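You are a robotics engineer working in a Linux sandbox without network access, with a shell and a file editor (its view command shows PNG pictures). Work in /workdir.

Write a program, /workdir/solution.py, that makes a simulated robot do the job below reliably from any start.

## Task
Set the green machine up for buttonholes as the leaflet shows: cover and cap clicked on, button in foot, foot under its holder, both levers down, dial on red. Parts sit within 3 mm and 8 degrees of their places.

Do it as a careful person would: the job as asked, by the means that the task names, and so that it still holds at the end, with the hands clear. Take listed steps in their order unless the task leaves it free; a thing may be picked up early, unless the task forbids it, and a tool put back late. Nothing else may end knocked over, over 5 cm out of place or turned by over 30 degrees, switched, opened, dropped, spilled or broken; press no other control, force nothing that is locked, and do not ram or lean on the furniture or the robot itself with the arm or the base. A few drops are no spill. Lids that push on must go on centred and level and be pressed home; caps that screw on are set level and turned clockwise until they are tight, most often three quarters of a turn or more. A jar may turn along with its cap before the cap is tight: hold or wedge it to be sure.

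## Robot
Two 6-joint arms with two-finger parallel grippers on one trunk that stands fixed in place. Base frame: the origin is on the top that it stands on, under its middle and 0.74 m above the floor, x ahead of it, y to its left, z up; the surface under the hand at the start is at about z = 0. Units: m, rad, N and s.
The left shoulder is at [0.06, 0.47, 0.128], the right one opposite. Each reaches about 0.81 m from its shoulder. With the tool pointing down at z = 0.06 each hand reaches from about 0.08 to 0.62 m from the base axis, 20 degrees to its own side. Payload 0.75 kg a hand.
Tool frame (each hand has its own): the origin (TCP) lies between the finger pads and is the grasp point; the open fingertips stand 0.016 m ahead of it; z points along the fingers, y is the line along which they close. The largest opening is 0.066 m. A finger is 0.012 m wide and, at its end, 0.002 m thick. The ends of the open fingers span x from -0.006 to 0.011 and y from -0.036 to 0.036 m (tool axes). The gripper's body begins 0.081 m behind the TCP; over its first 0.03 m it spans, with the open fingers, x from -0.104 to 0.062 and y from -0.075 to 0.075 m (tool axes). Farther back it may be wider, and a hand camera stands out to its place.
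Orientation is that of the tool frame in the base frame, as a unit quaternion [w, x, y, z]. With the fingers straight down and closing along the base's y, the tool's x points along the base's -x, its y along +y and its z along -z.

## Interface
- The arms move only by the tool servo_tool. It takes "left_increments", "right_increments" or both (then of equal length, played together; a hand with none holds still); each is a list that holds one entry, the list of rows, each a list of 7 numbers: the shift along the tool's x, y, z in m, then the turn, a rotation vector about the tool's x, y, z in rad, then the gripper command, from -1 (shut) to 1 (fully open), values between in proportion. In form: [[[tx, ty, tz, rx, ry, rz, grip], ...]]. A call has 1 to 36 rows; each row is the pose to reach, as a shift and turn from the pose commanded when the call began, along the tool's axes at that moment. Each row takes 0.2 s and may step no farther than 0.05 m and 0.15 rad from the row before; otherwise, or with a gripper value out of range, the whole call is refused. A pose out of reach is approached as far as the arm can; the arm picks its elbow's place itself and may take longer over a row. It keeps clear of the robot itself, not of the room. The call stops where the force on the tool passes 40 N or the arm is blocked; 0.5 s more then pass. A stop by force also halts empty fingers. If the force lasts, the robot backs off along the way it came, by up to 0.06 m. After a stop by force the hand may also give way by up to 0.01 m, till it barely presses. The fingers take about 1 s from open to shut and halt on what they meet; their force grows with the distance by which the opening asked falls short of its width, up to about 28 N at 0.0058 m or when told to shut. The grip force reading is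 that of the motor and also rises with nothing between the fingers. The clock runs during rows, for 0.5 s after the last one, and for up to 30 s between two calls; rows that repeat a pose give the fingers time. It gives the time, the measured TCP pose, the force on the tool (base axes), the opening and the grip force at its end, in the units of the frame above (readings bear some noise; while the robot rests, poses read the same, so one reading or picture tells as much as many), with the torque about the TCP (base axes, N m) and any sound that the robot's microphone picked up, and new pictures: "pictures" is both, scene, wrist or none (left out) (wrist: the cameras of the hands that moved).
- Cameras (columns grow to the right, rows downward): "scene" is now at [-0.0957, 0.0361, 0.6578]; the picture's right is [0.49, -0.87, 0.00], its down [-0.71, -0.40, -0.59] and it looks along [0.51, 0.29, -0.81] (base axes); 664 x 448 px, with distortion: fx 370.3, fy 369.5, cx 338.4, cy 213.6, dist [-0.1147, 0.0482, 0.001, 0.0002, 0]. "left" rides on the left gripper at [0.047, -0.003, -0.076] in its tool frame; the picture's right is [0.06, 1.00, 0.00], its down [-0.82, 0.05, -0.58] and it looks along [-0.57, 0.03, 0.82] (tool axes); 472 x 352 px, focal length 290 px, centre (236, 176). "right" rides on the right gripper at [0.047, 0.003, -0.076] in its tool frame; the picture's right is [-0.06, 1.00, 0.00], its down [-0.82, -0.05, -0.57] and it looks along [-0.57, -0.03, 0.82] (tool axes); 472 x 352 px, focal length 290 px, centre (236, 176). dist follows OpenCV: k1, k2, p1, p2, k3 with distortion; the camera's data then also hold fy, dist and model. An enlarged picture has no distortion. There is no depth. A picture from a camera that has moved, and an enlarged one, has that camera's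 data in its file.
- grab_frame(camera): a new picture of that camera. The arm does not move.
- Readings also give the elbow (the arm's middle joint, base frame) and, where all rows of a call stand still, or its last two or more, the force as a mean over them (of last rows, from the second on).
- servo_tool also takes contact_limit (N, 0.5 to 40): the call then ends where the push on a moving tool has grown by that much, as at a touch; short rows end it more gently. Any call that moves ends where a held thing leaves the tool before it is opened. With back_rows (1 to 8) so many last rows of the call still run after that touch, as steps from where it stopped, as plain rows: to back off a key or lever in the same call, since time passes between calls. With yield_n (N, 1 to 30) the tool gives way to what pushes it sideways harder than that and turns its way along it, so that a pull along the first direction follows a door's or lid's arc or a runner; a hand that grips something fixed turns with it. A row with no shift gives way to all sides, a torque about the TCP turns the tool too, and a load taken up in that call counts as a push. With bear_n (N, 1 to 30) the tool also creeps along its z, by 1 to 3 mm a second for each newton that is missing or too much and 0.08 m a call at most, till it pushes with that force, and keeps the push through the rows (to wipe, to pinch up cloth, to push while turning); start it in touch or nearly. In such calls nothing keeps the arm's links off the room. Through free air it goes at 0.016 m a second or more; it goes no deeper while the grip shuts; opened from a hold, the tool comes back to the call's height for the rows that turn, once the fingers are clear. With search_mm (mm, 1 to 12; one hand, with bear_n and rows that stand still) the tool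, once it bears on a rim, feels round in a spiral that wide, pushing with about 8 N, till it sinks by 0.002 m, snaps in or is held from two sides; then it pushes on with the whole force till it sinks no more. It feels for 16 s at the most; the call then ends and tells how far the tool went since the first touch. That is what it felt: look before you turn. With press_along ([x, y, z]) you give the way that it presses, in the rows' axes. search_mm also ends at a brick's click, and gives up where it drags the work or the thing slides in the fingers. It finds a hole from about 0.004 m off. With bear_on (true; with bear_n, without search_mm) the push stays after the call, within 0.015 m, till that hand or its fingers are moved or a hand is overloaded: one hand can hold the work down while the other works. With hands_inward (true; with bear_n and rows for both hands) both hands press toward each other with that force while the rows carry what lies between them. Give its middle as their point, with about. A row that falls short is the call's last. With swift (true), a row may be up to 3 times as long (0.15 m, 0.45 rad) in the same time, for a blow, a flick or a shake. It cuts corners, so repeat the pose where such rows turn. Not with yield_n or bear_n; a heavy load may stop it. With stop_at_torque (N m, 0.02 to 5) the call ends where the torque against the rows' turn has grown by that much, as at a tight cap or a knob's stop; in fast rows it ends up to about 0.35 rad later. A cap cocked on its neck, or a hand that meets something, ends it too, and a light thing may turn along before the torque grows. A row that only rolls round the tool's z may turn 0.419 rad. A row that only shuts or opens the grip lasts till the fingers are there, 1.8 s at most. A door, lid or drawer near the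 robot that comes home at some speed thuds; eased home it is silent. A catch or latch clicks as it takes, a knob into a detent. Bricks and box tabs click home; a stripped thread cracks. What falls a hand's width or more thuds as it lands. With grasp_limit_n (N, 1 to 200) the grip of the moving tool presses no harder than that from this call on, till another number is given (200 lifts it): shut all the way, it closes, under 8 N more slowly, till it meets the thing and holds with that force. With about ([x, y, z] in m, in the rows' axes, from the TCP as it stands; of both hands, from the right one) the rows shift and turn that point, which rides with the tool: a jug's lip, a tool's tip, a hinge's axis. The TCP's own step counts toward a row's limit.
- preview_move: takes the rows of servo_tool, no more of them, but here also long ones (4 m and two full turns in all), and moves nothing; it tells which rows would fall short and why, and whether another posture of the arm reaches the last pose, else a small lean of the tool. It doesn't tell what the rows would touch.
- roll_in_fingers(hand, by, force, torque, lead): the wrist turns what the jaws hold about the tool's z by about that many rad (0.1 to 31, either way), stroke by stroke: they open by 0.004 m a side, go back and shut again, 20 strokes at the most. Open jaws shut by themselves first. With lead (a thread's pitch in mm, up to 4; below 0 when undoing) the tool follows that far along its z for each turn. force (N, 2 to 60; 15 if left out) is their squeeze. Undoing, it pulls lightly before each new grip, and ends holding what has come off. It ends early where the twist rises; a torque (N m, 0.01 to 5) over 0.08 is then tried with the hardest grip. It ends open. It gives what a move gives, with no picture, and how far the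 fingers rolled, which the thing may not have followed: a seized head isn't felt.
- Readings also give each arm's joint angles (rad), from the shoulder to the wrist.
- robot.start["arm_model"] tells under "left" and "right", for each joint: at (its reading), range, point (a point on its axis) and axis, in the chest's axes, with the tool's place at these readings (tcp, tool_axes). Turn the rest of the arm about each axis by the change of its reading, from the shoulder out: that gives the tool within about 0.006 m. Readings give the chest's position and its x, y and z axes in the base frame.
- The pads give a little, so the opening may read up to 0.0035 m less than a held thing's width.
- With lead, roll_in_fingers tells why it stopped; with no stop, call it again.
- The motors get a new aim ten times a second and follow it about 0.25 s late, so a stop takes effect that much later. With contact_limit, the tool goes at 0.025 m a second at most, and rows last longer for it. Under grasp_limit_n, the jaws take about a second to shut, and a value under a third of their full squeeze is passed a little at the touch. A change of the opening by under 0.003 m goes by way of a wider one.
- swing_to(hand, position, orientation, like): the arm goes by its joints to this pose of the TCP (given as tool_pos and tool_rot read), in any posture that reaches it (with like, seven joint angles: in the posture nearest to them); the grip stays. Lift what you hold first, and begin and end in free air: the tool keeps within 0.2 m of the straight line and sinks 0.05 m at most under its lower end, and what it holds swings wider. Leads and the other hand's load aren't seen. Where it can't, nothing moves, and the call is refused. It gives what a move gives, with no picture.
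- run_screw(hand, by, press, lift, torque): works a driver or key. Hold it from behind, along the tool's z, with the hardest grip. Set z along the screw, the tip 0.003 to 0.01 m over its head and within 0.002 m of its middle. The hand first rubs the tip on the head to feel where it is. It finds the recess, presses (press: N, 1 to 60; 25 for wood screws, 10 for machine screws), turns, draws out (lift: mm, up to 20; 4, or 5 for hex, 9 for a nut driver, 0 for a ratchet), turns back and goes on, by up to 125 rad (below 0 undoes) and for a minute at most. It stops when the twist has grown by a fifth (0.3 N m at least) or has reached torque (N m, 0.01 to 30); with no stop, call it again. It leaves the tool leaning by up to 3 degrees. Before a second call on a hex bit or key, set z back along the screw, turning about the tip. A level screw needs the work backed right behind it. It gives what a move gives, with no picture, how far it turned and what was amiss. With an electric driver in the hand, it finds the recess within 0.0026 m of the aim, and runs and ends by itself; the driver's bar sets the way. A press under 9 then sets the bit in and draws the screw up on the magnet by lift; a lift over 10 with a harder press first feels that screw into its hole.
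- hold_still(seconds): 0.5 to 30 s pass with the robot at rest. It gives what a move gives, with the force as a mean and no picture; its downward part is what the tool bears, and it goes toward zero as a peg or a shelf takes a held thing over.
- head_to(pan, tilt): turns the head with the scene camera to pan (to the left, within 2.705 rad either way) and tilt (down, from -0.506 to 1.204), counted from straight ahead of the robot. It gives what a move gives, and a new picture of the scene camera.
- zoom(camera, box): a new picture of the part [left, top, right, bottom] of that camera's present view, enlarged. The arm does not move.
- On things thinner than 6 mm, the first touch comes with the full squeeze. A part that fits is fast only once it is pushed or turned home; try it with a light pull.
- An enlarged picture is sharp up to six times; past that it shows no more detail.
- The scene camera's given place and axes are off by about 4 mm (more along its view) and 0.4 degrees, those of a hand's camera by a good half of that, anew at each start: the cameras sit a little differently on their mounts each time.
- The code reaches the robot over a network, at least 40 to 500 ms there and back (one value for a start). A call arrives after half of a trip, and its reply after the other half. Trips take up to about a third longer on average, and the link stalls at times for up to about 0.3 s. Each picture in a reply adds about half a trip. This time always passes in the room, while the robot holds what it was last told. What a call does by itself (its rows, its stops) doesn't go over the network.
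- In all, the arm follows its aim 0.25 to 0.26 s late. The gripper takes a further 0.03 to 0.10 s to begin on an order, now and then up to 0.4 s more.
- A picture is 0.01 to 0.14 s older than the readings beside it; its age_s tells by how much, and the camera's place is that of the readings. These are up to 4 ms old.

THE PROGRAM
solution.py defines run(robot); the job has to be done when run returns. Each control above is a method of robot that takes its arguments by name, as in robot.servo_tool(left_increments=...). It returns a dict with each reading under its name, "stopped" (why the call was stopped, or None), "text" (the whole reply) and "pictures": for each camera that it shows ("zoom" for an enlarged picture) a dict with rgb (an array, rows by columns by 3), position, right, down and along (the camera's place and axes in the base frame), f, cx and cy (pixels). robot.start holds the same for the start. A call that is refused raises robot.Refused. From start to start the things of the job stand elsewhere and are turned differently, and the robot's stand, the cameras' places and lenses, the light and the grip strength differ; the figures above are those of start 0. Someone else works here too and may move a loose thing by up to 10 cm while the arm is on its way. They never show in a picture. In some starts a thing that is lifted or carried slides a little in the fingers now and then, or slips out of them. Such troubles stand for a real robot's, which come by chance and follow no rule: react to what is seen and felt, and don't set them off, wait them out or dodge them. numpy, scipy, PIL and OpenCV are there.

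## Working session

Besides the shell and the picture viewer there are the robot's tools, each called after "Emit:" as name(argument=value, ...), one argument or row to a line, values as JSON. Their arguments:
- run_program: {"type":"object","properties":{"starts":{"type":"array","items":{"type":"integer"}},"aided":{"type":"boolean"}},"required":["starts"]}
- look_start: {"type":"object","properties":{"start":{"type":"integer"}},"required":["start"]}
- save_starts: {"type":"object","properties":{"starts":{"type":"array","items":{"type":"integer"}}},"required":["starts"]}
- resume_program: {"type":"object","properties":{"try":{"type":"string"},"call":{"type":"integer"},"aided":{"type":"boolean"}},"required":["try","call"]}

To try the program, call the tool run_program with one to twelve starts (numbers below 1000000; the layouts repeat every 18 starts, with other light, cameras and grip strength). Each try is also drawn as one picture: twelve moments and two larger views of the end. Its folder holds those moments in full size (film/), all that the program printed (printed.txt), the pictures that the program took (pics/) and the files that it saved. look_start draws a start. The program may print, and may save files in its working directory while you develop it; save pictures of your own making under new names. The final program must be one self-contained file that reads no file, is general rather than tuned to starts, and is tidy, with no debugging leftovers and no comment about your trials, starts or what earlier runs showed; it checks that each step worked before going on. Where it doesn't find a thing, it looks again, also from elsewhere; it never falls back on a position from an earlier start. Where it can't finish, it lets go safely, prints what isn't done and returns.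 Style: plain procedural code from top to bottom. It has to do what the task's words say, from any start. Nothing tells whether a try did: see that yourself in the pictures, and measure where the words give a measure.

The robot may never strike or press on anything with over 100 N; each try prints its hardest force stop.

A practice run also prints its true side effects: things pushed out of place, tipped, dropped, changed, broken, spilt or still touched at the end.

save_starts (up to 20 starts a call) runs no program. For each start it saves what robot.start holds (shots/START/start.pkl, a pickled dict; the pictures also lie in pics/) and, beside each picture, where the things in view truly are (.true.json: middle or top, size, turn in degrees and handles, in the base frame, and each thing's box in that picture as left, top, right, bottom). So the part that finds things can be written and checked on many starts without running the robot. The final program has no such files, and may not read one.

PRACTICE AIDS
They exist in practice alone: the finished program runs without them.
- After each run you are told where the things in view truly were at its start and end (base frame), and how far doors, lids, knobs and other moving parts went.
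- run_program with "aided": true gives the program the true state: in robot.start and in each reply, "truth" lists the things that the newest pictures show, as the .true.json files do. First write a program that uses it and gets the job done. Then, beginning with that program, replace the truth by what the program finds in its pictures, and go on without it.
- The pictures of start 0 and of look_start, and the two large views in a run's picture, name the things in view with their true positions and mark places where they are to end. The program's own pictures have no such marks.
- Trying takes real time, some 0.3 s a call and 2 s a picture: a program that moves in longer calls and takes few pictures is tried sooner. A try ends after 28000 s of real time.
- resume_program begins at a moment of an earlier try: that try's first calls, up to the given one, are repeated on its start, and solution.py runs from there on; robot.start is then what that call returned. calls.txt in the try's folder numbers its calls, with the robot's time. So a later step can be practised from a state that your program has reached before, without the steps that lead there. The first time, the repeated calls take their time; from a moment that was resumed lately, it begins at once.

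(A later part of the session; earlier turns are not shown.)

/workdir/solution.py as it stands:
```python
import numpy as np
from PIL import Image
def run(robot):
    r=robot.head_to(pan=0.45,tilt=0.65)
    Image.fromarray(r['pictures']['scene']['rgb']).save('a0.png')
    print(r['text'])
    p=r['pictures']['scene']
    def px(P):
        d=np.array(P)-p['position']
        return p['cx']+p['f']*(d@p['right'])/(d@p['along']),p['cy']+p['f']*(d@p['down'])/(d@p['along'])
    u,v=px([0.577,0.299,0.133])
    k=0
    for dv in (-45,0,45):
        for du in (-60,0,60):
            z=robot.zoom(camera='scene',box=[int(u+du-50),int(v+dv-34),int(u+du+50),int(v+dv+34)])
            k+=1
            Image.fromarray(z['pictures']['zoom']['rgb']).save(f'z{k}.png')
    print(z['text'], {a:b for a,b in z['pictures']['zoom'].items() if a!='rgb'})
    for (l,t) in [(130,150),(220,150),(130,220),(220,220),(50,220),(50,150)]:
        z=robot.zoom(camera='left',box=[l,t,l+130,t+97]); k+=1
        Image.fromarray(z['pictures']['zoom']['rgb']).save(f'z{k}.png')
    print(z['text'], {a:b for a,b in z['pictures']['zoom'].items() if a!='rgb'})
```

View /workdir/pics/leaf.png

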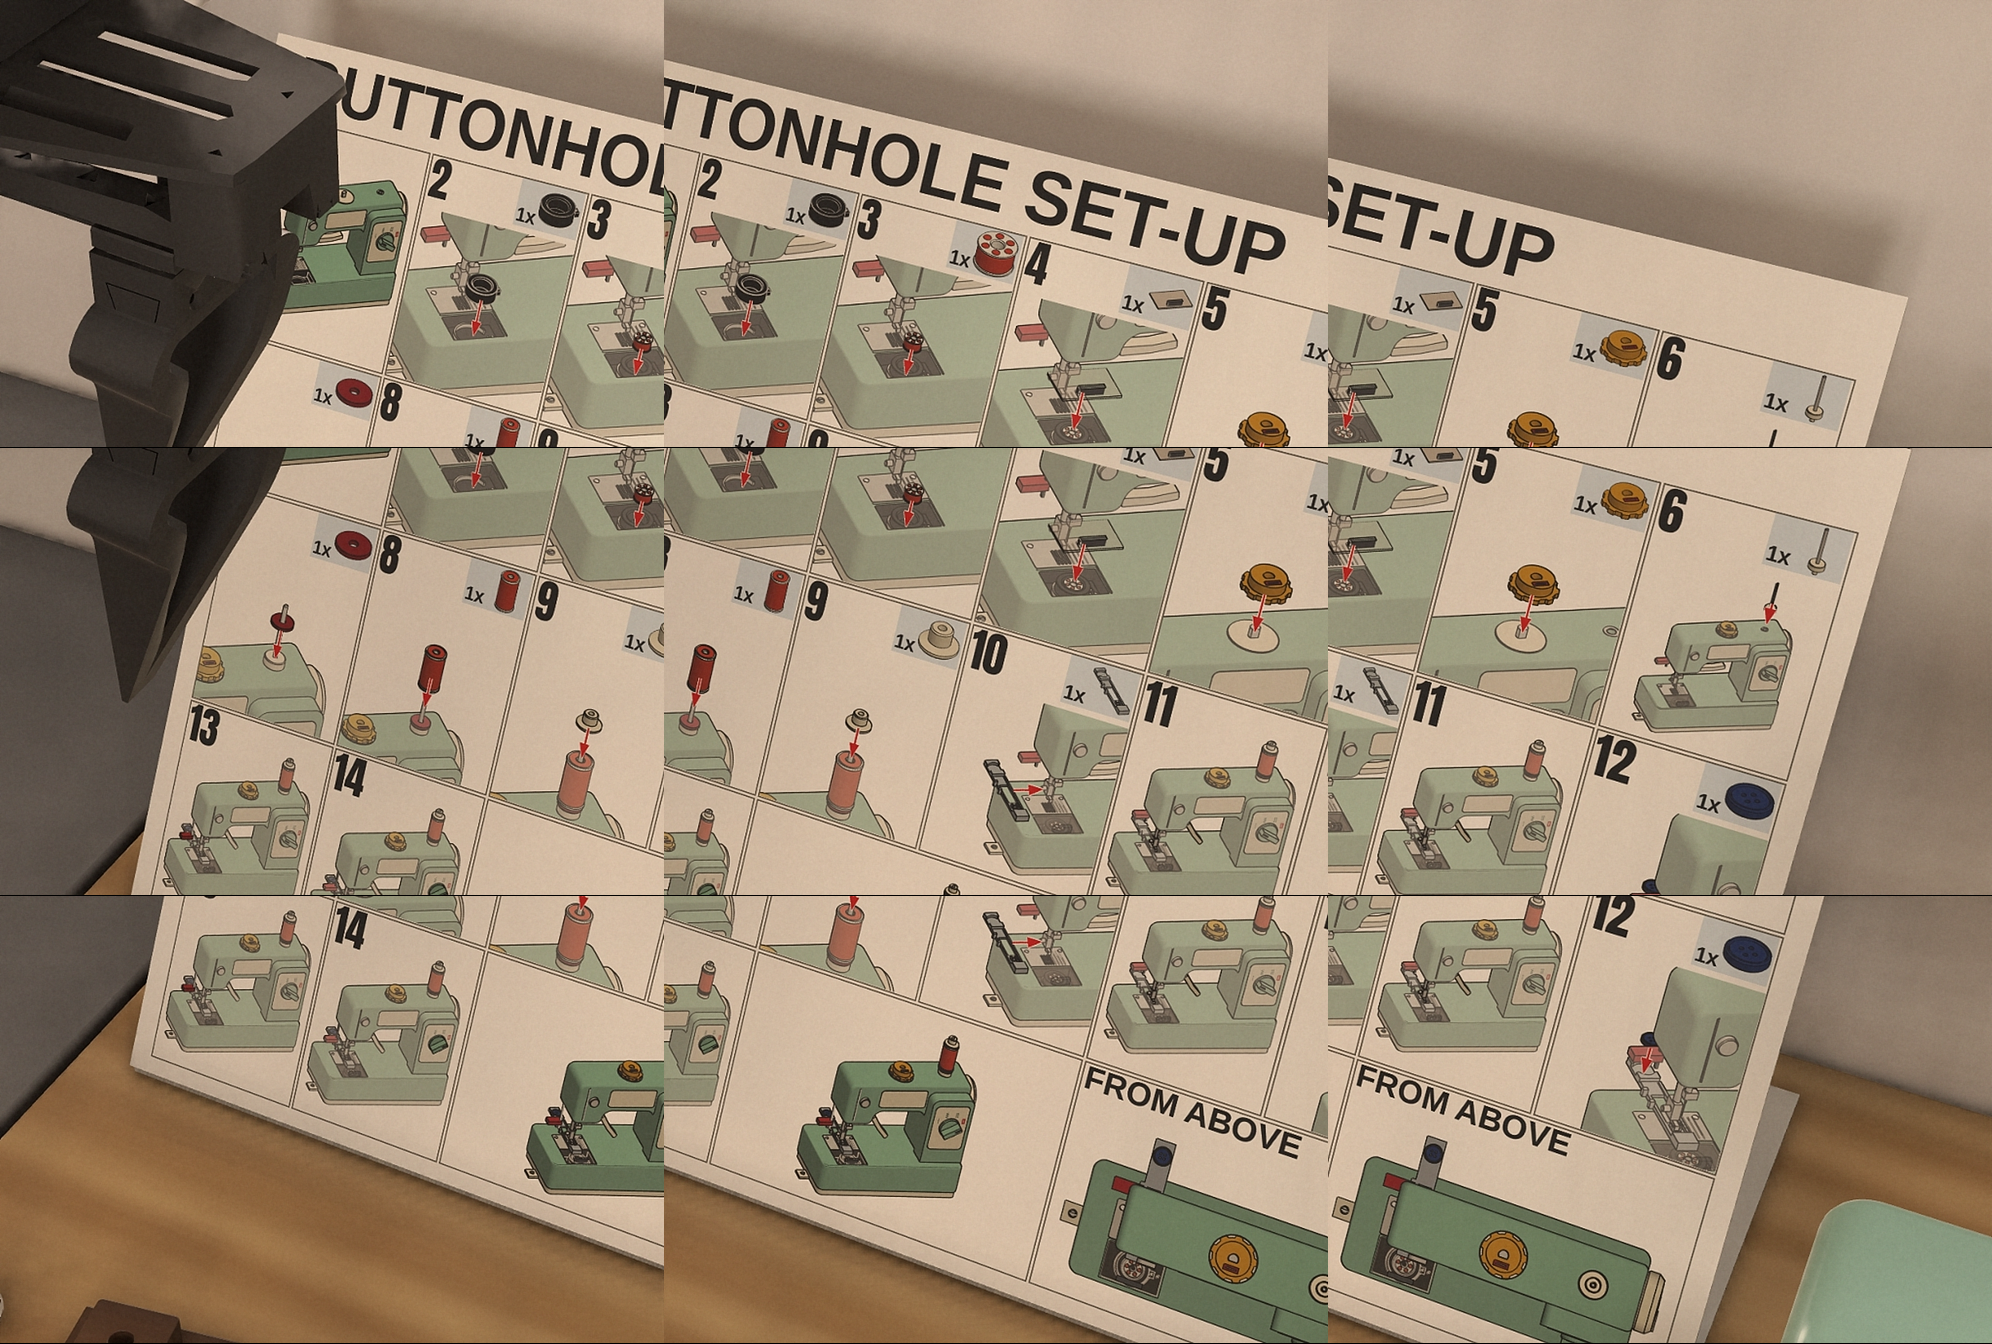

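```bash
cd /workdir; mkdir -p dev
cat > dev/base.py <<'E'
import numpy as np, cv2
from scipy.spatial.transform import Rotation as Rot
from PIL import Image
S={'cmd':{}, 'grip':{'left':1.0,'right':1.0}}
def unit(v):
    v=np.asarray(v,float); return v/np.linalg.norm(v)
def qmat(q): return Rot.from_quat([q[1],q[2],q[3],q[0]]).as_matrix()
def matq(R):
    q=Rot.from_matrix(R).as_quat(); return [float(q[3]),float(q[0]),float(q[1]),float(q[2])]
def rv(v): return Rot.from_rotvec(v).as_matrix()
def Rz(a): return rv([0,0,np.radians(a)])
DOWN=np.diag([-1.,1,-1])
def tool(yaw,lean=0,roll=0):
    return Rz(yaw)@rv([0,-np.radians(lean),0])@DOWN@Rz(roll)
def begin(robot):
    S['robot']=robot; S['r']=robot.start
    for h in ('left','right'):
        S['cmd'][h]=(np.array(robot.start[h+'_tool_pos']),qmat(robot.start[h+'_tool_rot']))
def read(h):
    return np.array(S['r'][h+'_tool_pos']),qmat(S['r'][h+'_tool_rot'])
def move(h,p,R=None,grip=None,step=0.03,turn=0.12,**kw):
    p0,R0=S['cmd'][h]
    if R is None: R=R0
    if grip is not None: S['grip'][h]=grip
    p=np.array(p,float)
    d=R0.T@(p-p0); w=Rot.from_matrix(R0.T@R).as_rotvec()
    n=int(max(1,np.ceil(np.linalg.norm(d)/step),np.ceil(np.linalg.norm(w)/turn)))
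    rows=[list(map(float,[*(d*k/n),*(w*k/n),S['grip'][h]])) for k in range(1,n+1)]
    rows.append(rows[-1])
    S['r']=S['robot'].servo_tool(**{h+'_increments':[rows]},**kw)
    S['cmd'][h]=(p,R)
    pp,RR=read(h)
    print('move',h,p.round(3),'err',((pp-p)*1000).round(1),np.degrees(Rot.from_matrix(RR@R.T).as_rotvec()).round(1),S['r']['stopped'],S['r'][h+'_ft_force'])
    return S['r']
def proj(p,P):
    d=np.array(P)-p['position']
    return np.array([p['cx']+p['f']*(d@p['right'])/(d@p['along']),p['cy']+p['f']*(d@p['down'])/(d@p['along'])])
def zoomat(cam,u,v,k):
    W,H=(664,448) if cam=='scene' else (472,352)
    w,h=W/k,H/k
    l=min(max(u-w/2,0),W-w); t=min(max(v-h/2,0),H-h)
    return S['robot'].zoom(camera=cam,box=[int(l),int(t),int(l+w),int(t+h)])['pictures']['zoom']
E
cat > dev/t.py <<'E'
def run(robot):
    begin(robot)
    T={t['name']:t for t in robot.start['truth']} if isinstance(robot.start['truth'],list) else robot.start['truth']
    print(str(robot.start['truth'])[:600])
    r=robot.head_to(pan=0.0,tilt=0.9)
    p=r['pictures']['scene']
    for P,k in (([0.35,-0.05,0.12],2.5),([0.33,0.032,0.09],6),([0.35,-0.04,0.21],6),([0.35,-0.15,0.21],6),([0.285,-0.162,0.156],6)):
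        zoomat('scene',*proj(p,P),k)
    move('left',[0.25,0.15,0.30],tool(-30,20))
    for pos,yaw,lean in (([0.23,0.08,0.17],-25,25),([0.33,0.17,0.17],-80,25),([0.40,0.17,0.17],-100,10)):
        r=move('left',pos,tool(yaw,lean),pictures='both')
        zoomat('left',236,140,2.2)
    move('left',[0.35,0.17,0.30],tool(-70,0))
    r=move('left',[0.35,0.0,0.30],tool(-70,-10),pictures='both')
    zoomat('left',236,100,2.2)
E
cat dev/base.py dev/t.py > solution.py
cat > dev/mont.py <<'E'
import sys,glob
from PIL import Image, ImageDraw
def mont(files,out,cols=3,w=None):
    ims=[Image.open(f).convert('RGB') for f in files]
    if w: ims=[i.resize((w,int(i.height*w/i.width)),Image.LANCZOS) for i in ims]
    W=max(i.width for i in ims);H=max(i.height for i in ims)
    cols=min(cols,len(ims))
    M=Image.new('RGB',(W*cols,H*((len(ims)+cols-1)//cols)))
    for k,(i,f) in enumerate(zip(ims,files)):
        ImageDraw.Draw(i).text((3,3),f.split('/')[-1],fill=(255,255,0))
        M.paste(i,(W*(k%cols),H*(k//cols)))
    M.save(out)
if __name__=='__main__':
    a=sys.argv[1:]
    cols=int(a[0]); w=int(a[1]) or None
    mont(a[2:],'/workdir/pics/m.png',cols,w)
E
```

```text
(no output)
```

Emit:
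run_program(
  starts=[0],
  aided=true,
)

```text
start 0: the program ran to its end; ended at 15 s after 16 calls; force stops 0; side effects: none; picture: runs/003_start0/film.png
truly, at the start (base frame, m): black bobbin basket middle [0.07, 0.141, 0.007], turned -141.0 degrees; plastic bobbin middle [0.296, 0.265, 0.006], turned 155.0 degrees; yellow buttonhole cam middle [0.256, 0.112, 0.008], turned -82.0 degrees; long spool spindle middle [0.238, 0.234, 0.045], turned 180.0 degrees; red felt washer middle [0.363, 0.36, 0.016], turned -81.0 degrees; silk reel middle [0.35, 0.494, 0.027], turned 57.0 degrees; grey sliding foot middle [0.218, 0.332, 0.005], turned 21.0 degrees; coat button middle [0.373, 0.299, 0.017], turned -81.0 degrees; smoked well cover middle [0.366, 0.203, 0.006], turned 17.0 degrees; reel cap middle [0.171, 0.206, 0.008], turned 29.0 degrees; green pattern dial middle [0.285, -0.162, 0.156], turned to -60.0 degrees (shut -60.0, open 60.0); small parts rest middle [0.363, 0.36, 0.01], turned -81.0 degrees; red trip lever middle [0.383, 0.057, 0.132], slid to 0.0 (shut 0.0, open 0.036); spare machine foot holder middle [0.353, 0.032, 0.114], slid to 0.0 (shut 0.0, open 0.009); buttonhole leaflet middle [0.577, 0.299, 0.133], turned -91.0 degrees; cream lifter lever middle [0.326, -0.038, 0.153], turned to 0.0 degrees (shut 0.0, open 55.0)
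truly, at the end (base frame, m): black bobbin basket middle [0.07, 0.141, 0.007], turned -141.0 degrees; plastic bobbin middle [0.296, 0.265, 0.006], turned 155.0 degrees; yellow buttonhole cam middle [0.256, 0.112, 0.008], turned -82.0 degrees; long spool spindle middle [0.238, 0.234, 0.045], turned 180.0 degrees; red felt washer middle [0.363, 0.36, 0.016], turned -81.0 degrees; silk reel middle [0.35, 0.494, 0.027], turned 57.0 degrees; grey sliding foot middle [0.218, 0.332, 0.005], turned 21.0 degrees; coat button middle [0.373, 0.299, 0.017], turned -81.0 degrees; smoked well cover middle [0.366, 0.203, 0.006], turned 17.0 degrees; reel cap middle [0.171, 0.206, 0.008], turned 29.0 degrees; red trip lever middle [0.383, 0.057, 0.132], slid to 0.0 (shut 0.0, open 0.036); spare machine foot holder middle [0.353, 0.032, 0.114], slid to 0.0 (shut 0.0, open 0.009); cream lifter lever middle [0.326, -0.038, 0.153], turned to 0.0 degrees (shut 0.0, open 55.0); green pattern dial middle [0.285, -0.162, 0.156], turned to -60.0 degrees (shut -60.0, open 60.0); buttonhole leaflet middle [0.577, 0.299, 0.133], turned -91.0 degrees; small parts rest middle [0.363, 0.36, 0.01], turned -81.0 degrees
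truly, parts that move: green pattern dial turns from -60 (shut) to 60 (open) degrees: -60 at the start, -60 to -60 on the way, -60 at the end; red trip lever slides from 0 (shut) to 36 (open) mm: 0 at the start, 0 to 0 on the way, 0 at the end; spare machine foot holder slides from 0 (shut) to 9 (open) mm: 0 at the start, 0 to 0 on the way, 0 at the end; cream lifter lever turns from 0 (shut) to 55 (open) degrees: 0 at the start, 0 to 0 on the way, 0 at the end
[{'name': 'black bobbin basket', 'centre': [0.07, 0.141, 0.007], 'size': [0.04, 0.035, 0.014], 'yaw': -141.0, 'tilt': 0, 'foot_top_z': [0.0, 0.014]}, {'name': 'plastic bobbin', 'centre': [0.296, 0.265, 0.006], 'size': [0.02, 0.02, 0.012], 'yaw': 155.0, 'tilt': 0, 'foot_top_z': [0.0, 0.012]}, {'name': 'yellow buttonhole cam', 'centre': [0.256, 0.112, 0.008], 'size': [0.048, 0.048, 0.015], 'yaw': -82.0, 'tilt': 0, 'foot_top_z': [0.0, 0.015]}, {'name': 'long spool spindle', 'centre': [0.238, 0.234, 0.045], 'size': [0.026, 0.026, 0.09], 'yaw': 180.0, 'tilt': 0, 'foot_top_z': [0.0, 0.09]}, {'name':
move left [0.25 0.15 0.3 ] err [-1.8  0.   4.1] [0.2 0.2 0. ] None [-1.2, 0.3, 2.4]
move left [0.23 0.08 0.17] err [1.9 0.1 3.3] [0.2 0.  0.4] None [1.0, -1.5, 6.4]
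move left [0.33 0.17 0.17] err [-1.8  2.1 -0.8] [ 0.2 -0.1  0.2] None [-6.9, 5.9, -3.5]
move left [0.4  0.17 0.17] err [-0.8  0.9  0. ] [-0.   0.   0.3] None [-10.2, 7.2, -3.8]
move left [0.35 0.17 0.3 ] err [-1.1  0.4 -0.3] [-0.   0.2 -0. ] None [-8.2, 10.0, -8.7]
move left [0.35 0.   0.3 ] err [ -0.5 109.6   0.2] [-6.1 -2.4  0. ] None [-11.6, 14.0, -11.0]
```

```bash
cd /workdir; ls runs/003_start0/pics | grep png; cat runs/003_start0/calls.txt | cut -c1-200; cd runs/003_start0/pics; python3 /workdir/dev/mont.py 3 0 001_scene.png 002_zoom.png 003_zoom.png 004_zoom.png 005_zoom.png 006_zoom.png
```

```text
000_left.png
000_right.png
000_scene.png
001_scene.png
002_zoom.png
003_zoom.png
004_zoom.png
005_zoom.png
006_zoom.png
008_left.png
008_scene.png
009_zoom.png
010_left.png
010_scene.png
011_zoom.png
012_left.png
012_scene.png
013_zoom.png
015_left.png
015_scene.png
016_zoom.png
1 1.4 s head_to
2 1.6 s zoom
3 1.8 s zoom
4 2.0 s zoom
5 2.1 s zoom
6 2.3 s zoom
7 4.6 s servo_tool
8 6.4 s servo_tool
9 6.7 s zoom
10 9.1 s servo_tool
11 9.3 s zoom
12 11.0 s servo_tool
13 11.3 s zoom
14 13.1 s servo_tool
15 14.5 s servo_tool
16 14.7 s zoom
```

View /workdir/pics/m.png

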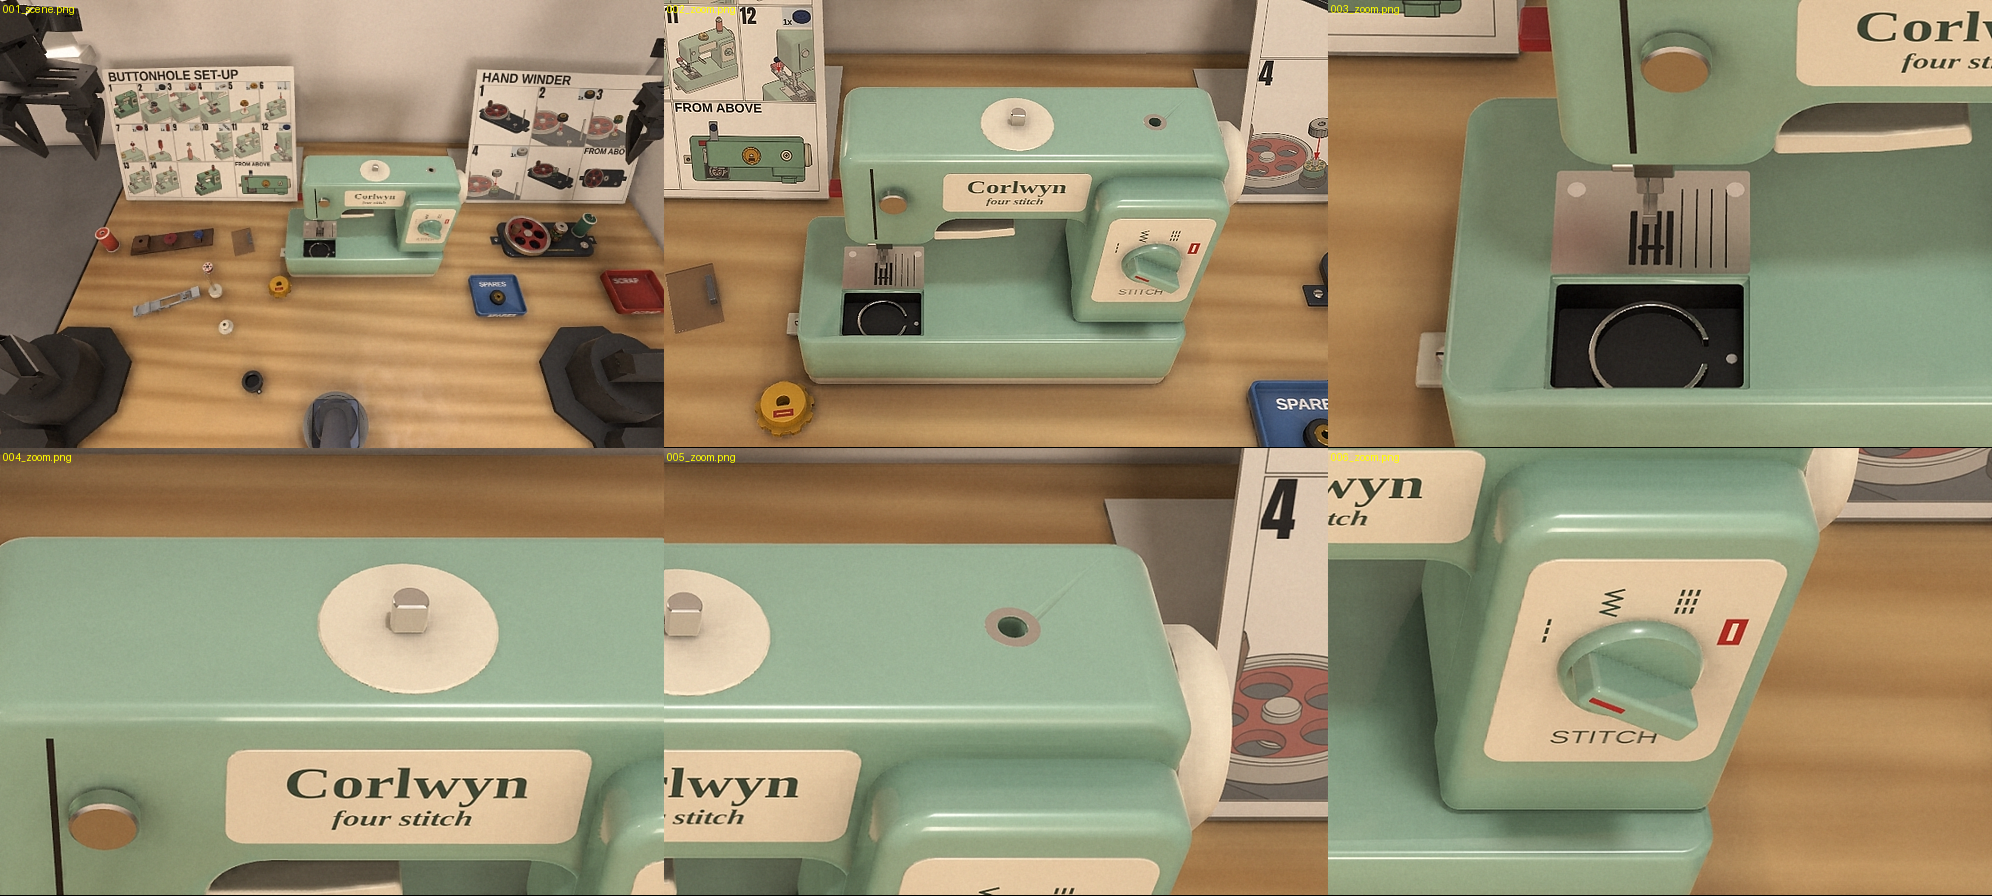

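```bash
cd /workdir; cd runs/003_start0/pics; python3 /workdir/dev/mont.py 4 472 008_left.png 010_left.png 012_left.png 015_left.png 009_zoom.png 011_zoom.png 013_zoom.png 016_zoom.png 008_scene.png 010_scene.png 012_scene.png 015_scene.png
```

```text
(no output)
```

View /workdir/pics/m.png

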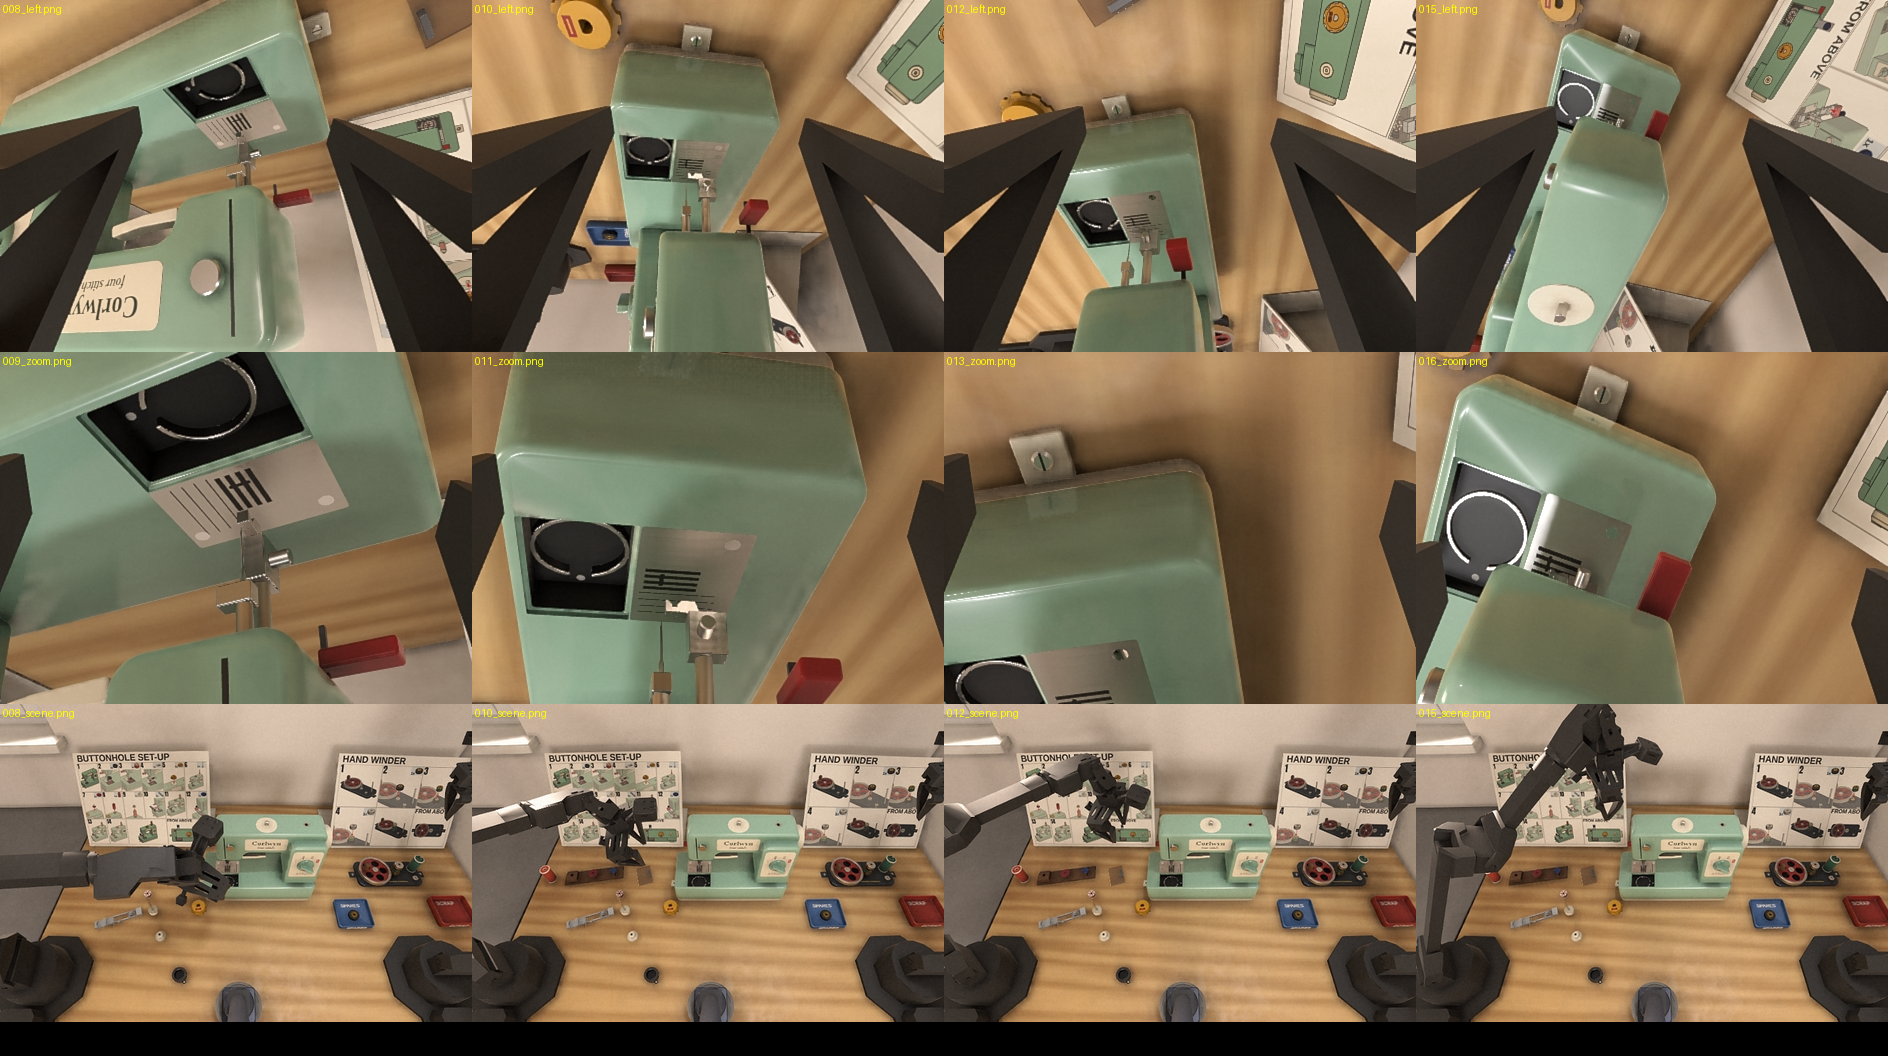

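View /workdir/runs/003_start0/film.png

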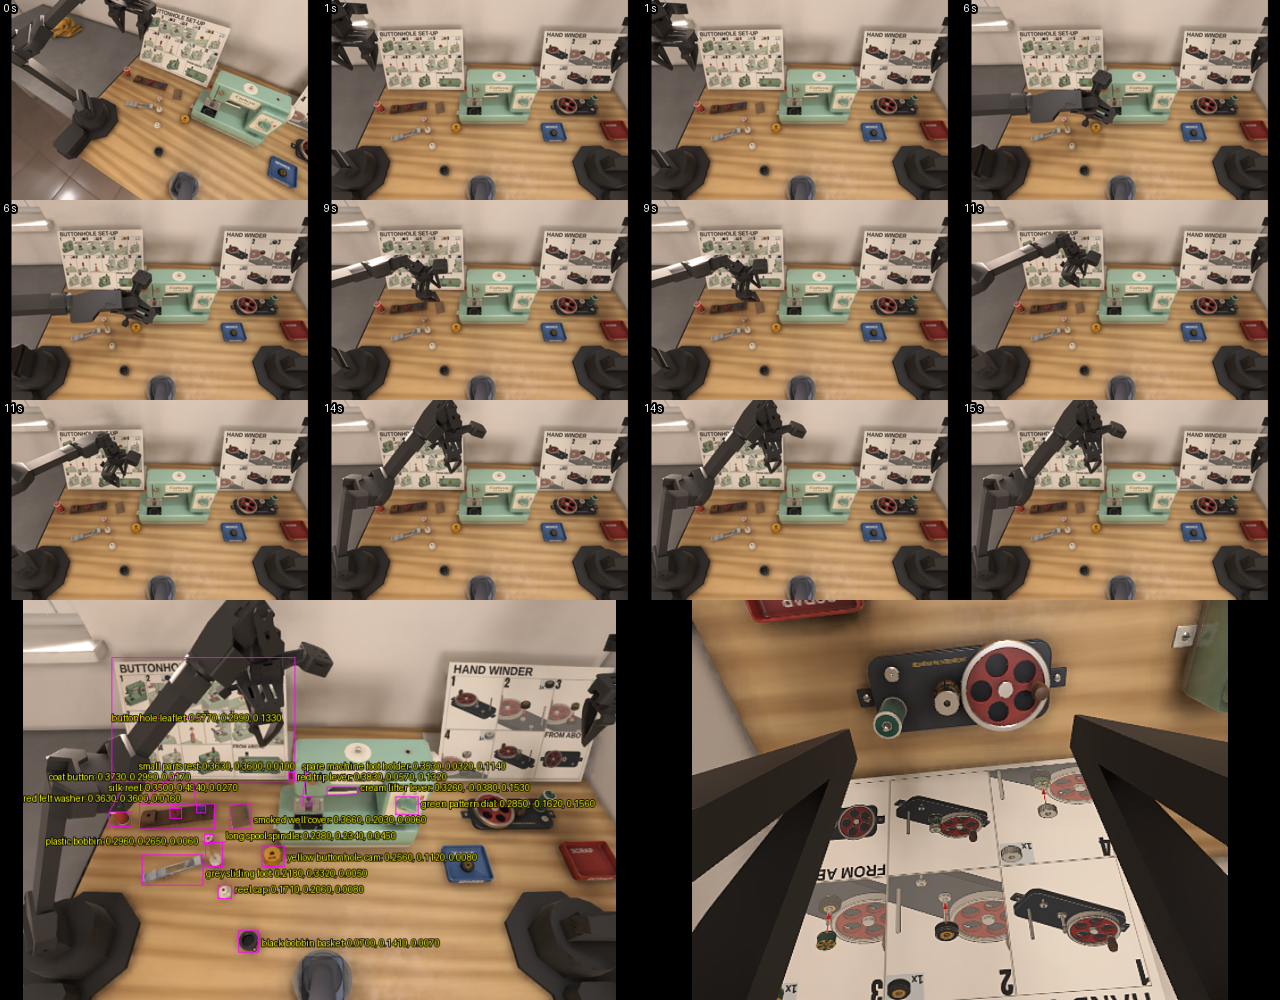

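```bash
cd /workdir; cat > dev/t.py <<'E'
def run(robot):
    begin(robot)
    T={t['name']:t for t in robot.start['truth']}
    names=['black bobbin basket','plastic bobbin','smoked well cover','yellow buttonhole cam','long spool spindle','red felt washer','silk reel','reel cap','grey sliding foot','coat button']
    for n in names:
        c=np.array(T[n]['centre'])
        yaw=np.degrees(np.arctan2(c[1]-0.47,c[0]-0.06))
        for lean,dist in ((-15,0.2),):
            R=tool(yaw,lean)
            along=R@np.array([-0.57,0.03,0.82])
            p=c-along*dist-R@np.array([0.047,-0.003,-0.076])
            p[2]=max(p[2],0.12)
            r=move('left',p,R,pictures='wrist')
            pic=r['pictures']['left']
            t={t['name']:t for t in r['truth']}
            print(t.get(n))
            b=t[n].get('box')
            u,v=((b[0]+b[2])/2,(b[1]+b[3])/2) if b else proj(pic,c)
            zoomat('left',u,v,{'grey sliding foot':2,'long spool spindle':2.5,'smoked well cover':3,'silk reel':3}.get(n,4))
E
cat dev/base.py dev/t.py > solution.py
```

```text
(no output)
```

Emit:
run_program(
  starts=[1],
  aided=true,
)

```text
start 1: the program ran to its end; ended at 30 s after 20 calls; force stops 1, the hardest at 40 N; side effects: none; picture: runs/004_start1/film.png
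truly, at the start (base frame, m): black bobbin basket middle [0.193, 0.361, 0.007], turned 178.0 degrees; plastic bobbin middle [0.31, 0.367, 0.006], turned -82.0 degrees; yellow buttonhole cam middle [0.302, 0.254, 0.008], turned 43.0 degrees; long spool spindle middle [0.18, 0.309, 0.045], turned -79.0 degrees; red felt washer middle [0.41, 0.329, 0.016], turned -81.0 degrees; silk reel middle [0.373, 0.181, 0.027], turned 33.0 degrees; grey sliding foot middle [0.155, 0.071, 0.005], turned 171.0 degrees; coat button middle [0.419, 0.268, 0.017], turned -81.0 degrees; smoked well cover middle [0.258, 0.126, 0.006], turned -71.0 degrees; reel cap middle [0.122, 0.206, 0.008], turned -179.0 degrees; green pattern dial middle [0.285, -0.162, 0.156], turned to -60.0 degrees (shut -60.0, open 60.0); red trip lever middle [0.383, 0.057, 0.132], slid to 0.0 (shut 0.0, open 0.036); spare machine foot holder middle [0.353, 0.032, 0.114], slid to 0.0 (shut 0.0, open 0.009); small parts rest middle [0.41, 0.329, 0.01], turned -81.0 degrees; buttonhole leaflet middle [0.559, 0.307, 0.133], turned -91.0 degrees; cream lifter lever middle [0.326, -0.038, 0.153], turned to 0.0 degrees (shut 0.0, open 55.0)
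truly, at the end (base frame, m): black bobbin basket middle [0.193, 0.361, 0.007], turned 178.0 degrees; plastic bobbin middle [0.31, 0.367, 0.006], turned -82.0 degrees; yellow buttonhole cam middle [0.302, 0.254, 0.008], turned 43.0 degrees; long spool spindle middle [0.18, 0.309, 0.045], turned -79.0 degrees; red felt washer middle [0.41, 0.329, 0.016], turned -81.0 degrees; silk reel middle [0.373, 0.181, 0.027], turned 33.0 degrees; grey sliding foot middle [0.155, 0.071, 0.005], turned 171.0 degrees; coat button middle [0.419, 0.268, 0.017], turned -81.0 degrees; smoked well cover middle [0.258, 0.126, 0.006], turned -71.0 degrees; reel cap middle [0.122, 0.206, 0.008], turned -179.0 degrees; small parts rest middle [0.41, 0.329, 0.01], turned -81.0 degrees; buttonhole leaflet middle [0.559, 0.307, 0.133], turned -91.0 degrees; red trip lever middle [0.383, 0.057, 0.132], slid to 0.0 (shut 0.0, open 0.036); spare machine foot holder middle [0.353, 0.032, 0.114], slid to 0.0 (shut 0.0, open 0.009); cream lifter lever middle [0.326, -0.038, 0.153], turned to 0.0 degrees (shut 0.0, open 55.0); green pattern dial middle [0.285, -0.162, 0.156], turned to -60.0 degrees (shut -60.0, open 60.0)
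truly, parts that move: green pattern dial turns from -60 (shut) to 60 (open) degrees: -60 at the start, -60 to -60 on the way, -60 at the end; red trip lever slides from 0 (shut) to 36 (open) mm: 0 at the start, 0 to 0 on the way, 0 at the end; spare machine foot holder slides from 0 (shut) to 9 (open) mm: 0 at the start, 0 to 0 on the way, 0 at the end; cream lifter lever turns from 0 (shut) to 55 (open) degrees: 0 at the start, 0 to 0 on the way, 0 at the end
move left [0.159 0.385 0.12 ] err [ 0.8 -1.  -0.6] [-0.2 -0.3  0.6] None [4.5, -4.0, 2.6]
{'name': 'black bobbin basket', 'centre': [0.193, 0.361, 0.007], 'size': [0.04, 0.035, 0.014], 'yaw': 178.0, 'tilt': 0, 'foot_top_z': [0.0, 0.014]}
move left [0.27 0.38 0.12] err [-3.   0.4 -2.1] [ 0.1  0.3 -0.1] None [-6.2, 2.6, -2.5]
{'name': 'plastic bobbin', 'centre': [0.31, 0.367, 0.006], 'size': [0.02, 0.02, 0.012], 'yaw': -82.0, 'tilt': 0, 'foot_top_z': [0.0, 0.012]}
move left [0.234 0.161 0.12 ] err [0.7 8.2 0.3] [ 0.5 -0.   1.9] stopped in row 9 (left hand): the force on the tool passed its limit at 40 N (the readings are from after the stop); the commanded pose is now the measured one [-0.1, -1.7, 4.4]
{'name': 'smoked well cover', 'centre': [0.258, 0.126, 0.006], 'size': [0.065, 0.043, 0.011], 'yaw': -71.0, 'tilt': 0, 'foot_top_z': [0.0, 0.011]}
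move left [0.269 0.28  0.12 ] err [-2.7  7.3  0.7] [0.1 0.1 1.7] None [8.4, -8.1, 0.8]
{'name': 'yellow buttonhole cam', 'centre': [0.302, 0.254, 0.008], 'size': [0.048, 0.048, 0.015], 'yaw': 43.0, 'tilt': 0, 'foot_top_z': [0.0, 0.015]}
move left [0.153 0.341 0.147] err [-1.5  4.2  0.5] [-0.2 -0.4  1.7] None [6.5, -6.4, 0.8]
{'name': 'long spool spindle', 'centre': [0.18, 0.309, 0.045], 'size': [0.026, 0.026, 0.09], 'yaw': -79.0, 'tilt': 0, 'foot_top_z': [0.0, 0.09]}
move left [0.37  0.342 0.12 ] err [-5.3 12.3 -0.5] [-0.1  0.1  1.5] None [-8.6, 3.1, -3.7]
{'name': 'red felt washer', 'centre': [0.41, 0.329, 0.016], 'size': [0.028, 0.028, 0.004], 'yaw': -81.0, 'tilt': 0, 'foot_top_z': [0.014, 0.018]}
move left [0.34  0.207 0.129] err [-0.3 13.2  0.6] [-0.2 -0.1  1.8] None [-9.1, 7.3, -2.3]
{'name': 'silk reel', 'centre': [0.373, 0.181, 0.027], 'size': [0.03, 0.03, 0.054], 'yaw': 33.0, 'tilt': 0, 'foot_top_z': [0.0, 0.054]}
move left [0.109 0.246 0.12 ] err [ 1.1  3.5 -1.1] [ 0.6 -0.5  1.9] None [3.5, -9.2, 1.4]
{'name': 'reel cap', 'centre': [0.122, 0.206, 0.008], 'size': [0.028, 0.028, 0.015], 'yaw': -179.0, 'tilt': 0, 'foot_top_z': [0.0, 0.015]}
move left [0.142 0.111 0.12 ] err [ 1.9  6.1 -0.8] [ 0.3 -0.3  1.5] None [-3.7, 12.3, -2.3]
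{'name': 'grey sliding foot', 'centre': [0.155, 0.071, 0.005], 'size': [0.026, 0.131, 0.009], 'yaw': 171.0, 'tilt': 0, 'foot_top_z': [0.0, 0.009]}
move left [0.381 0.286 0.12 ] err [-6.2 12.6  0.5] [-0.   0.2  1.4] None [-10.6, 5.2, -2.4]
{'name': 'coat button', 'centre': [0.419, 0.268, 0.017], 'size': [0.02, 0.02, 0.005], 'yaw': -81.0, 'tilt': 0, 'foot_top_z': [0.014, 0.019]}
```

```bash
cd /workdir; cd runs/004_start1/pics; python3 /workdir/dev/mont.py 4 0 *_zoom.png
```

```text
(no output)
```

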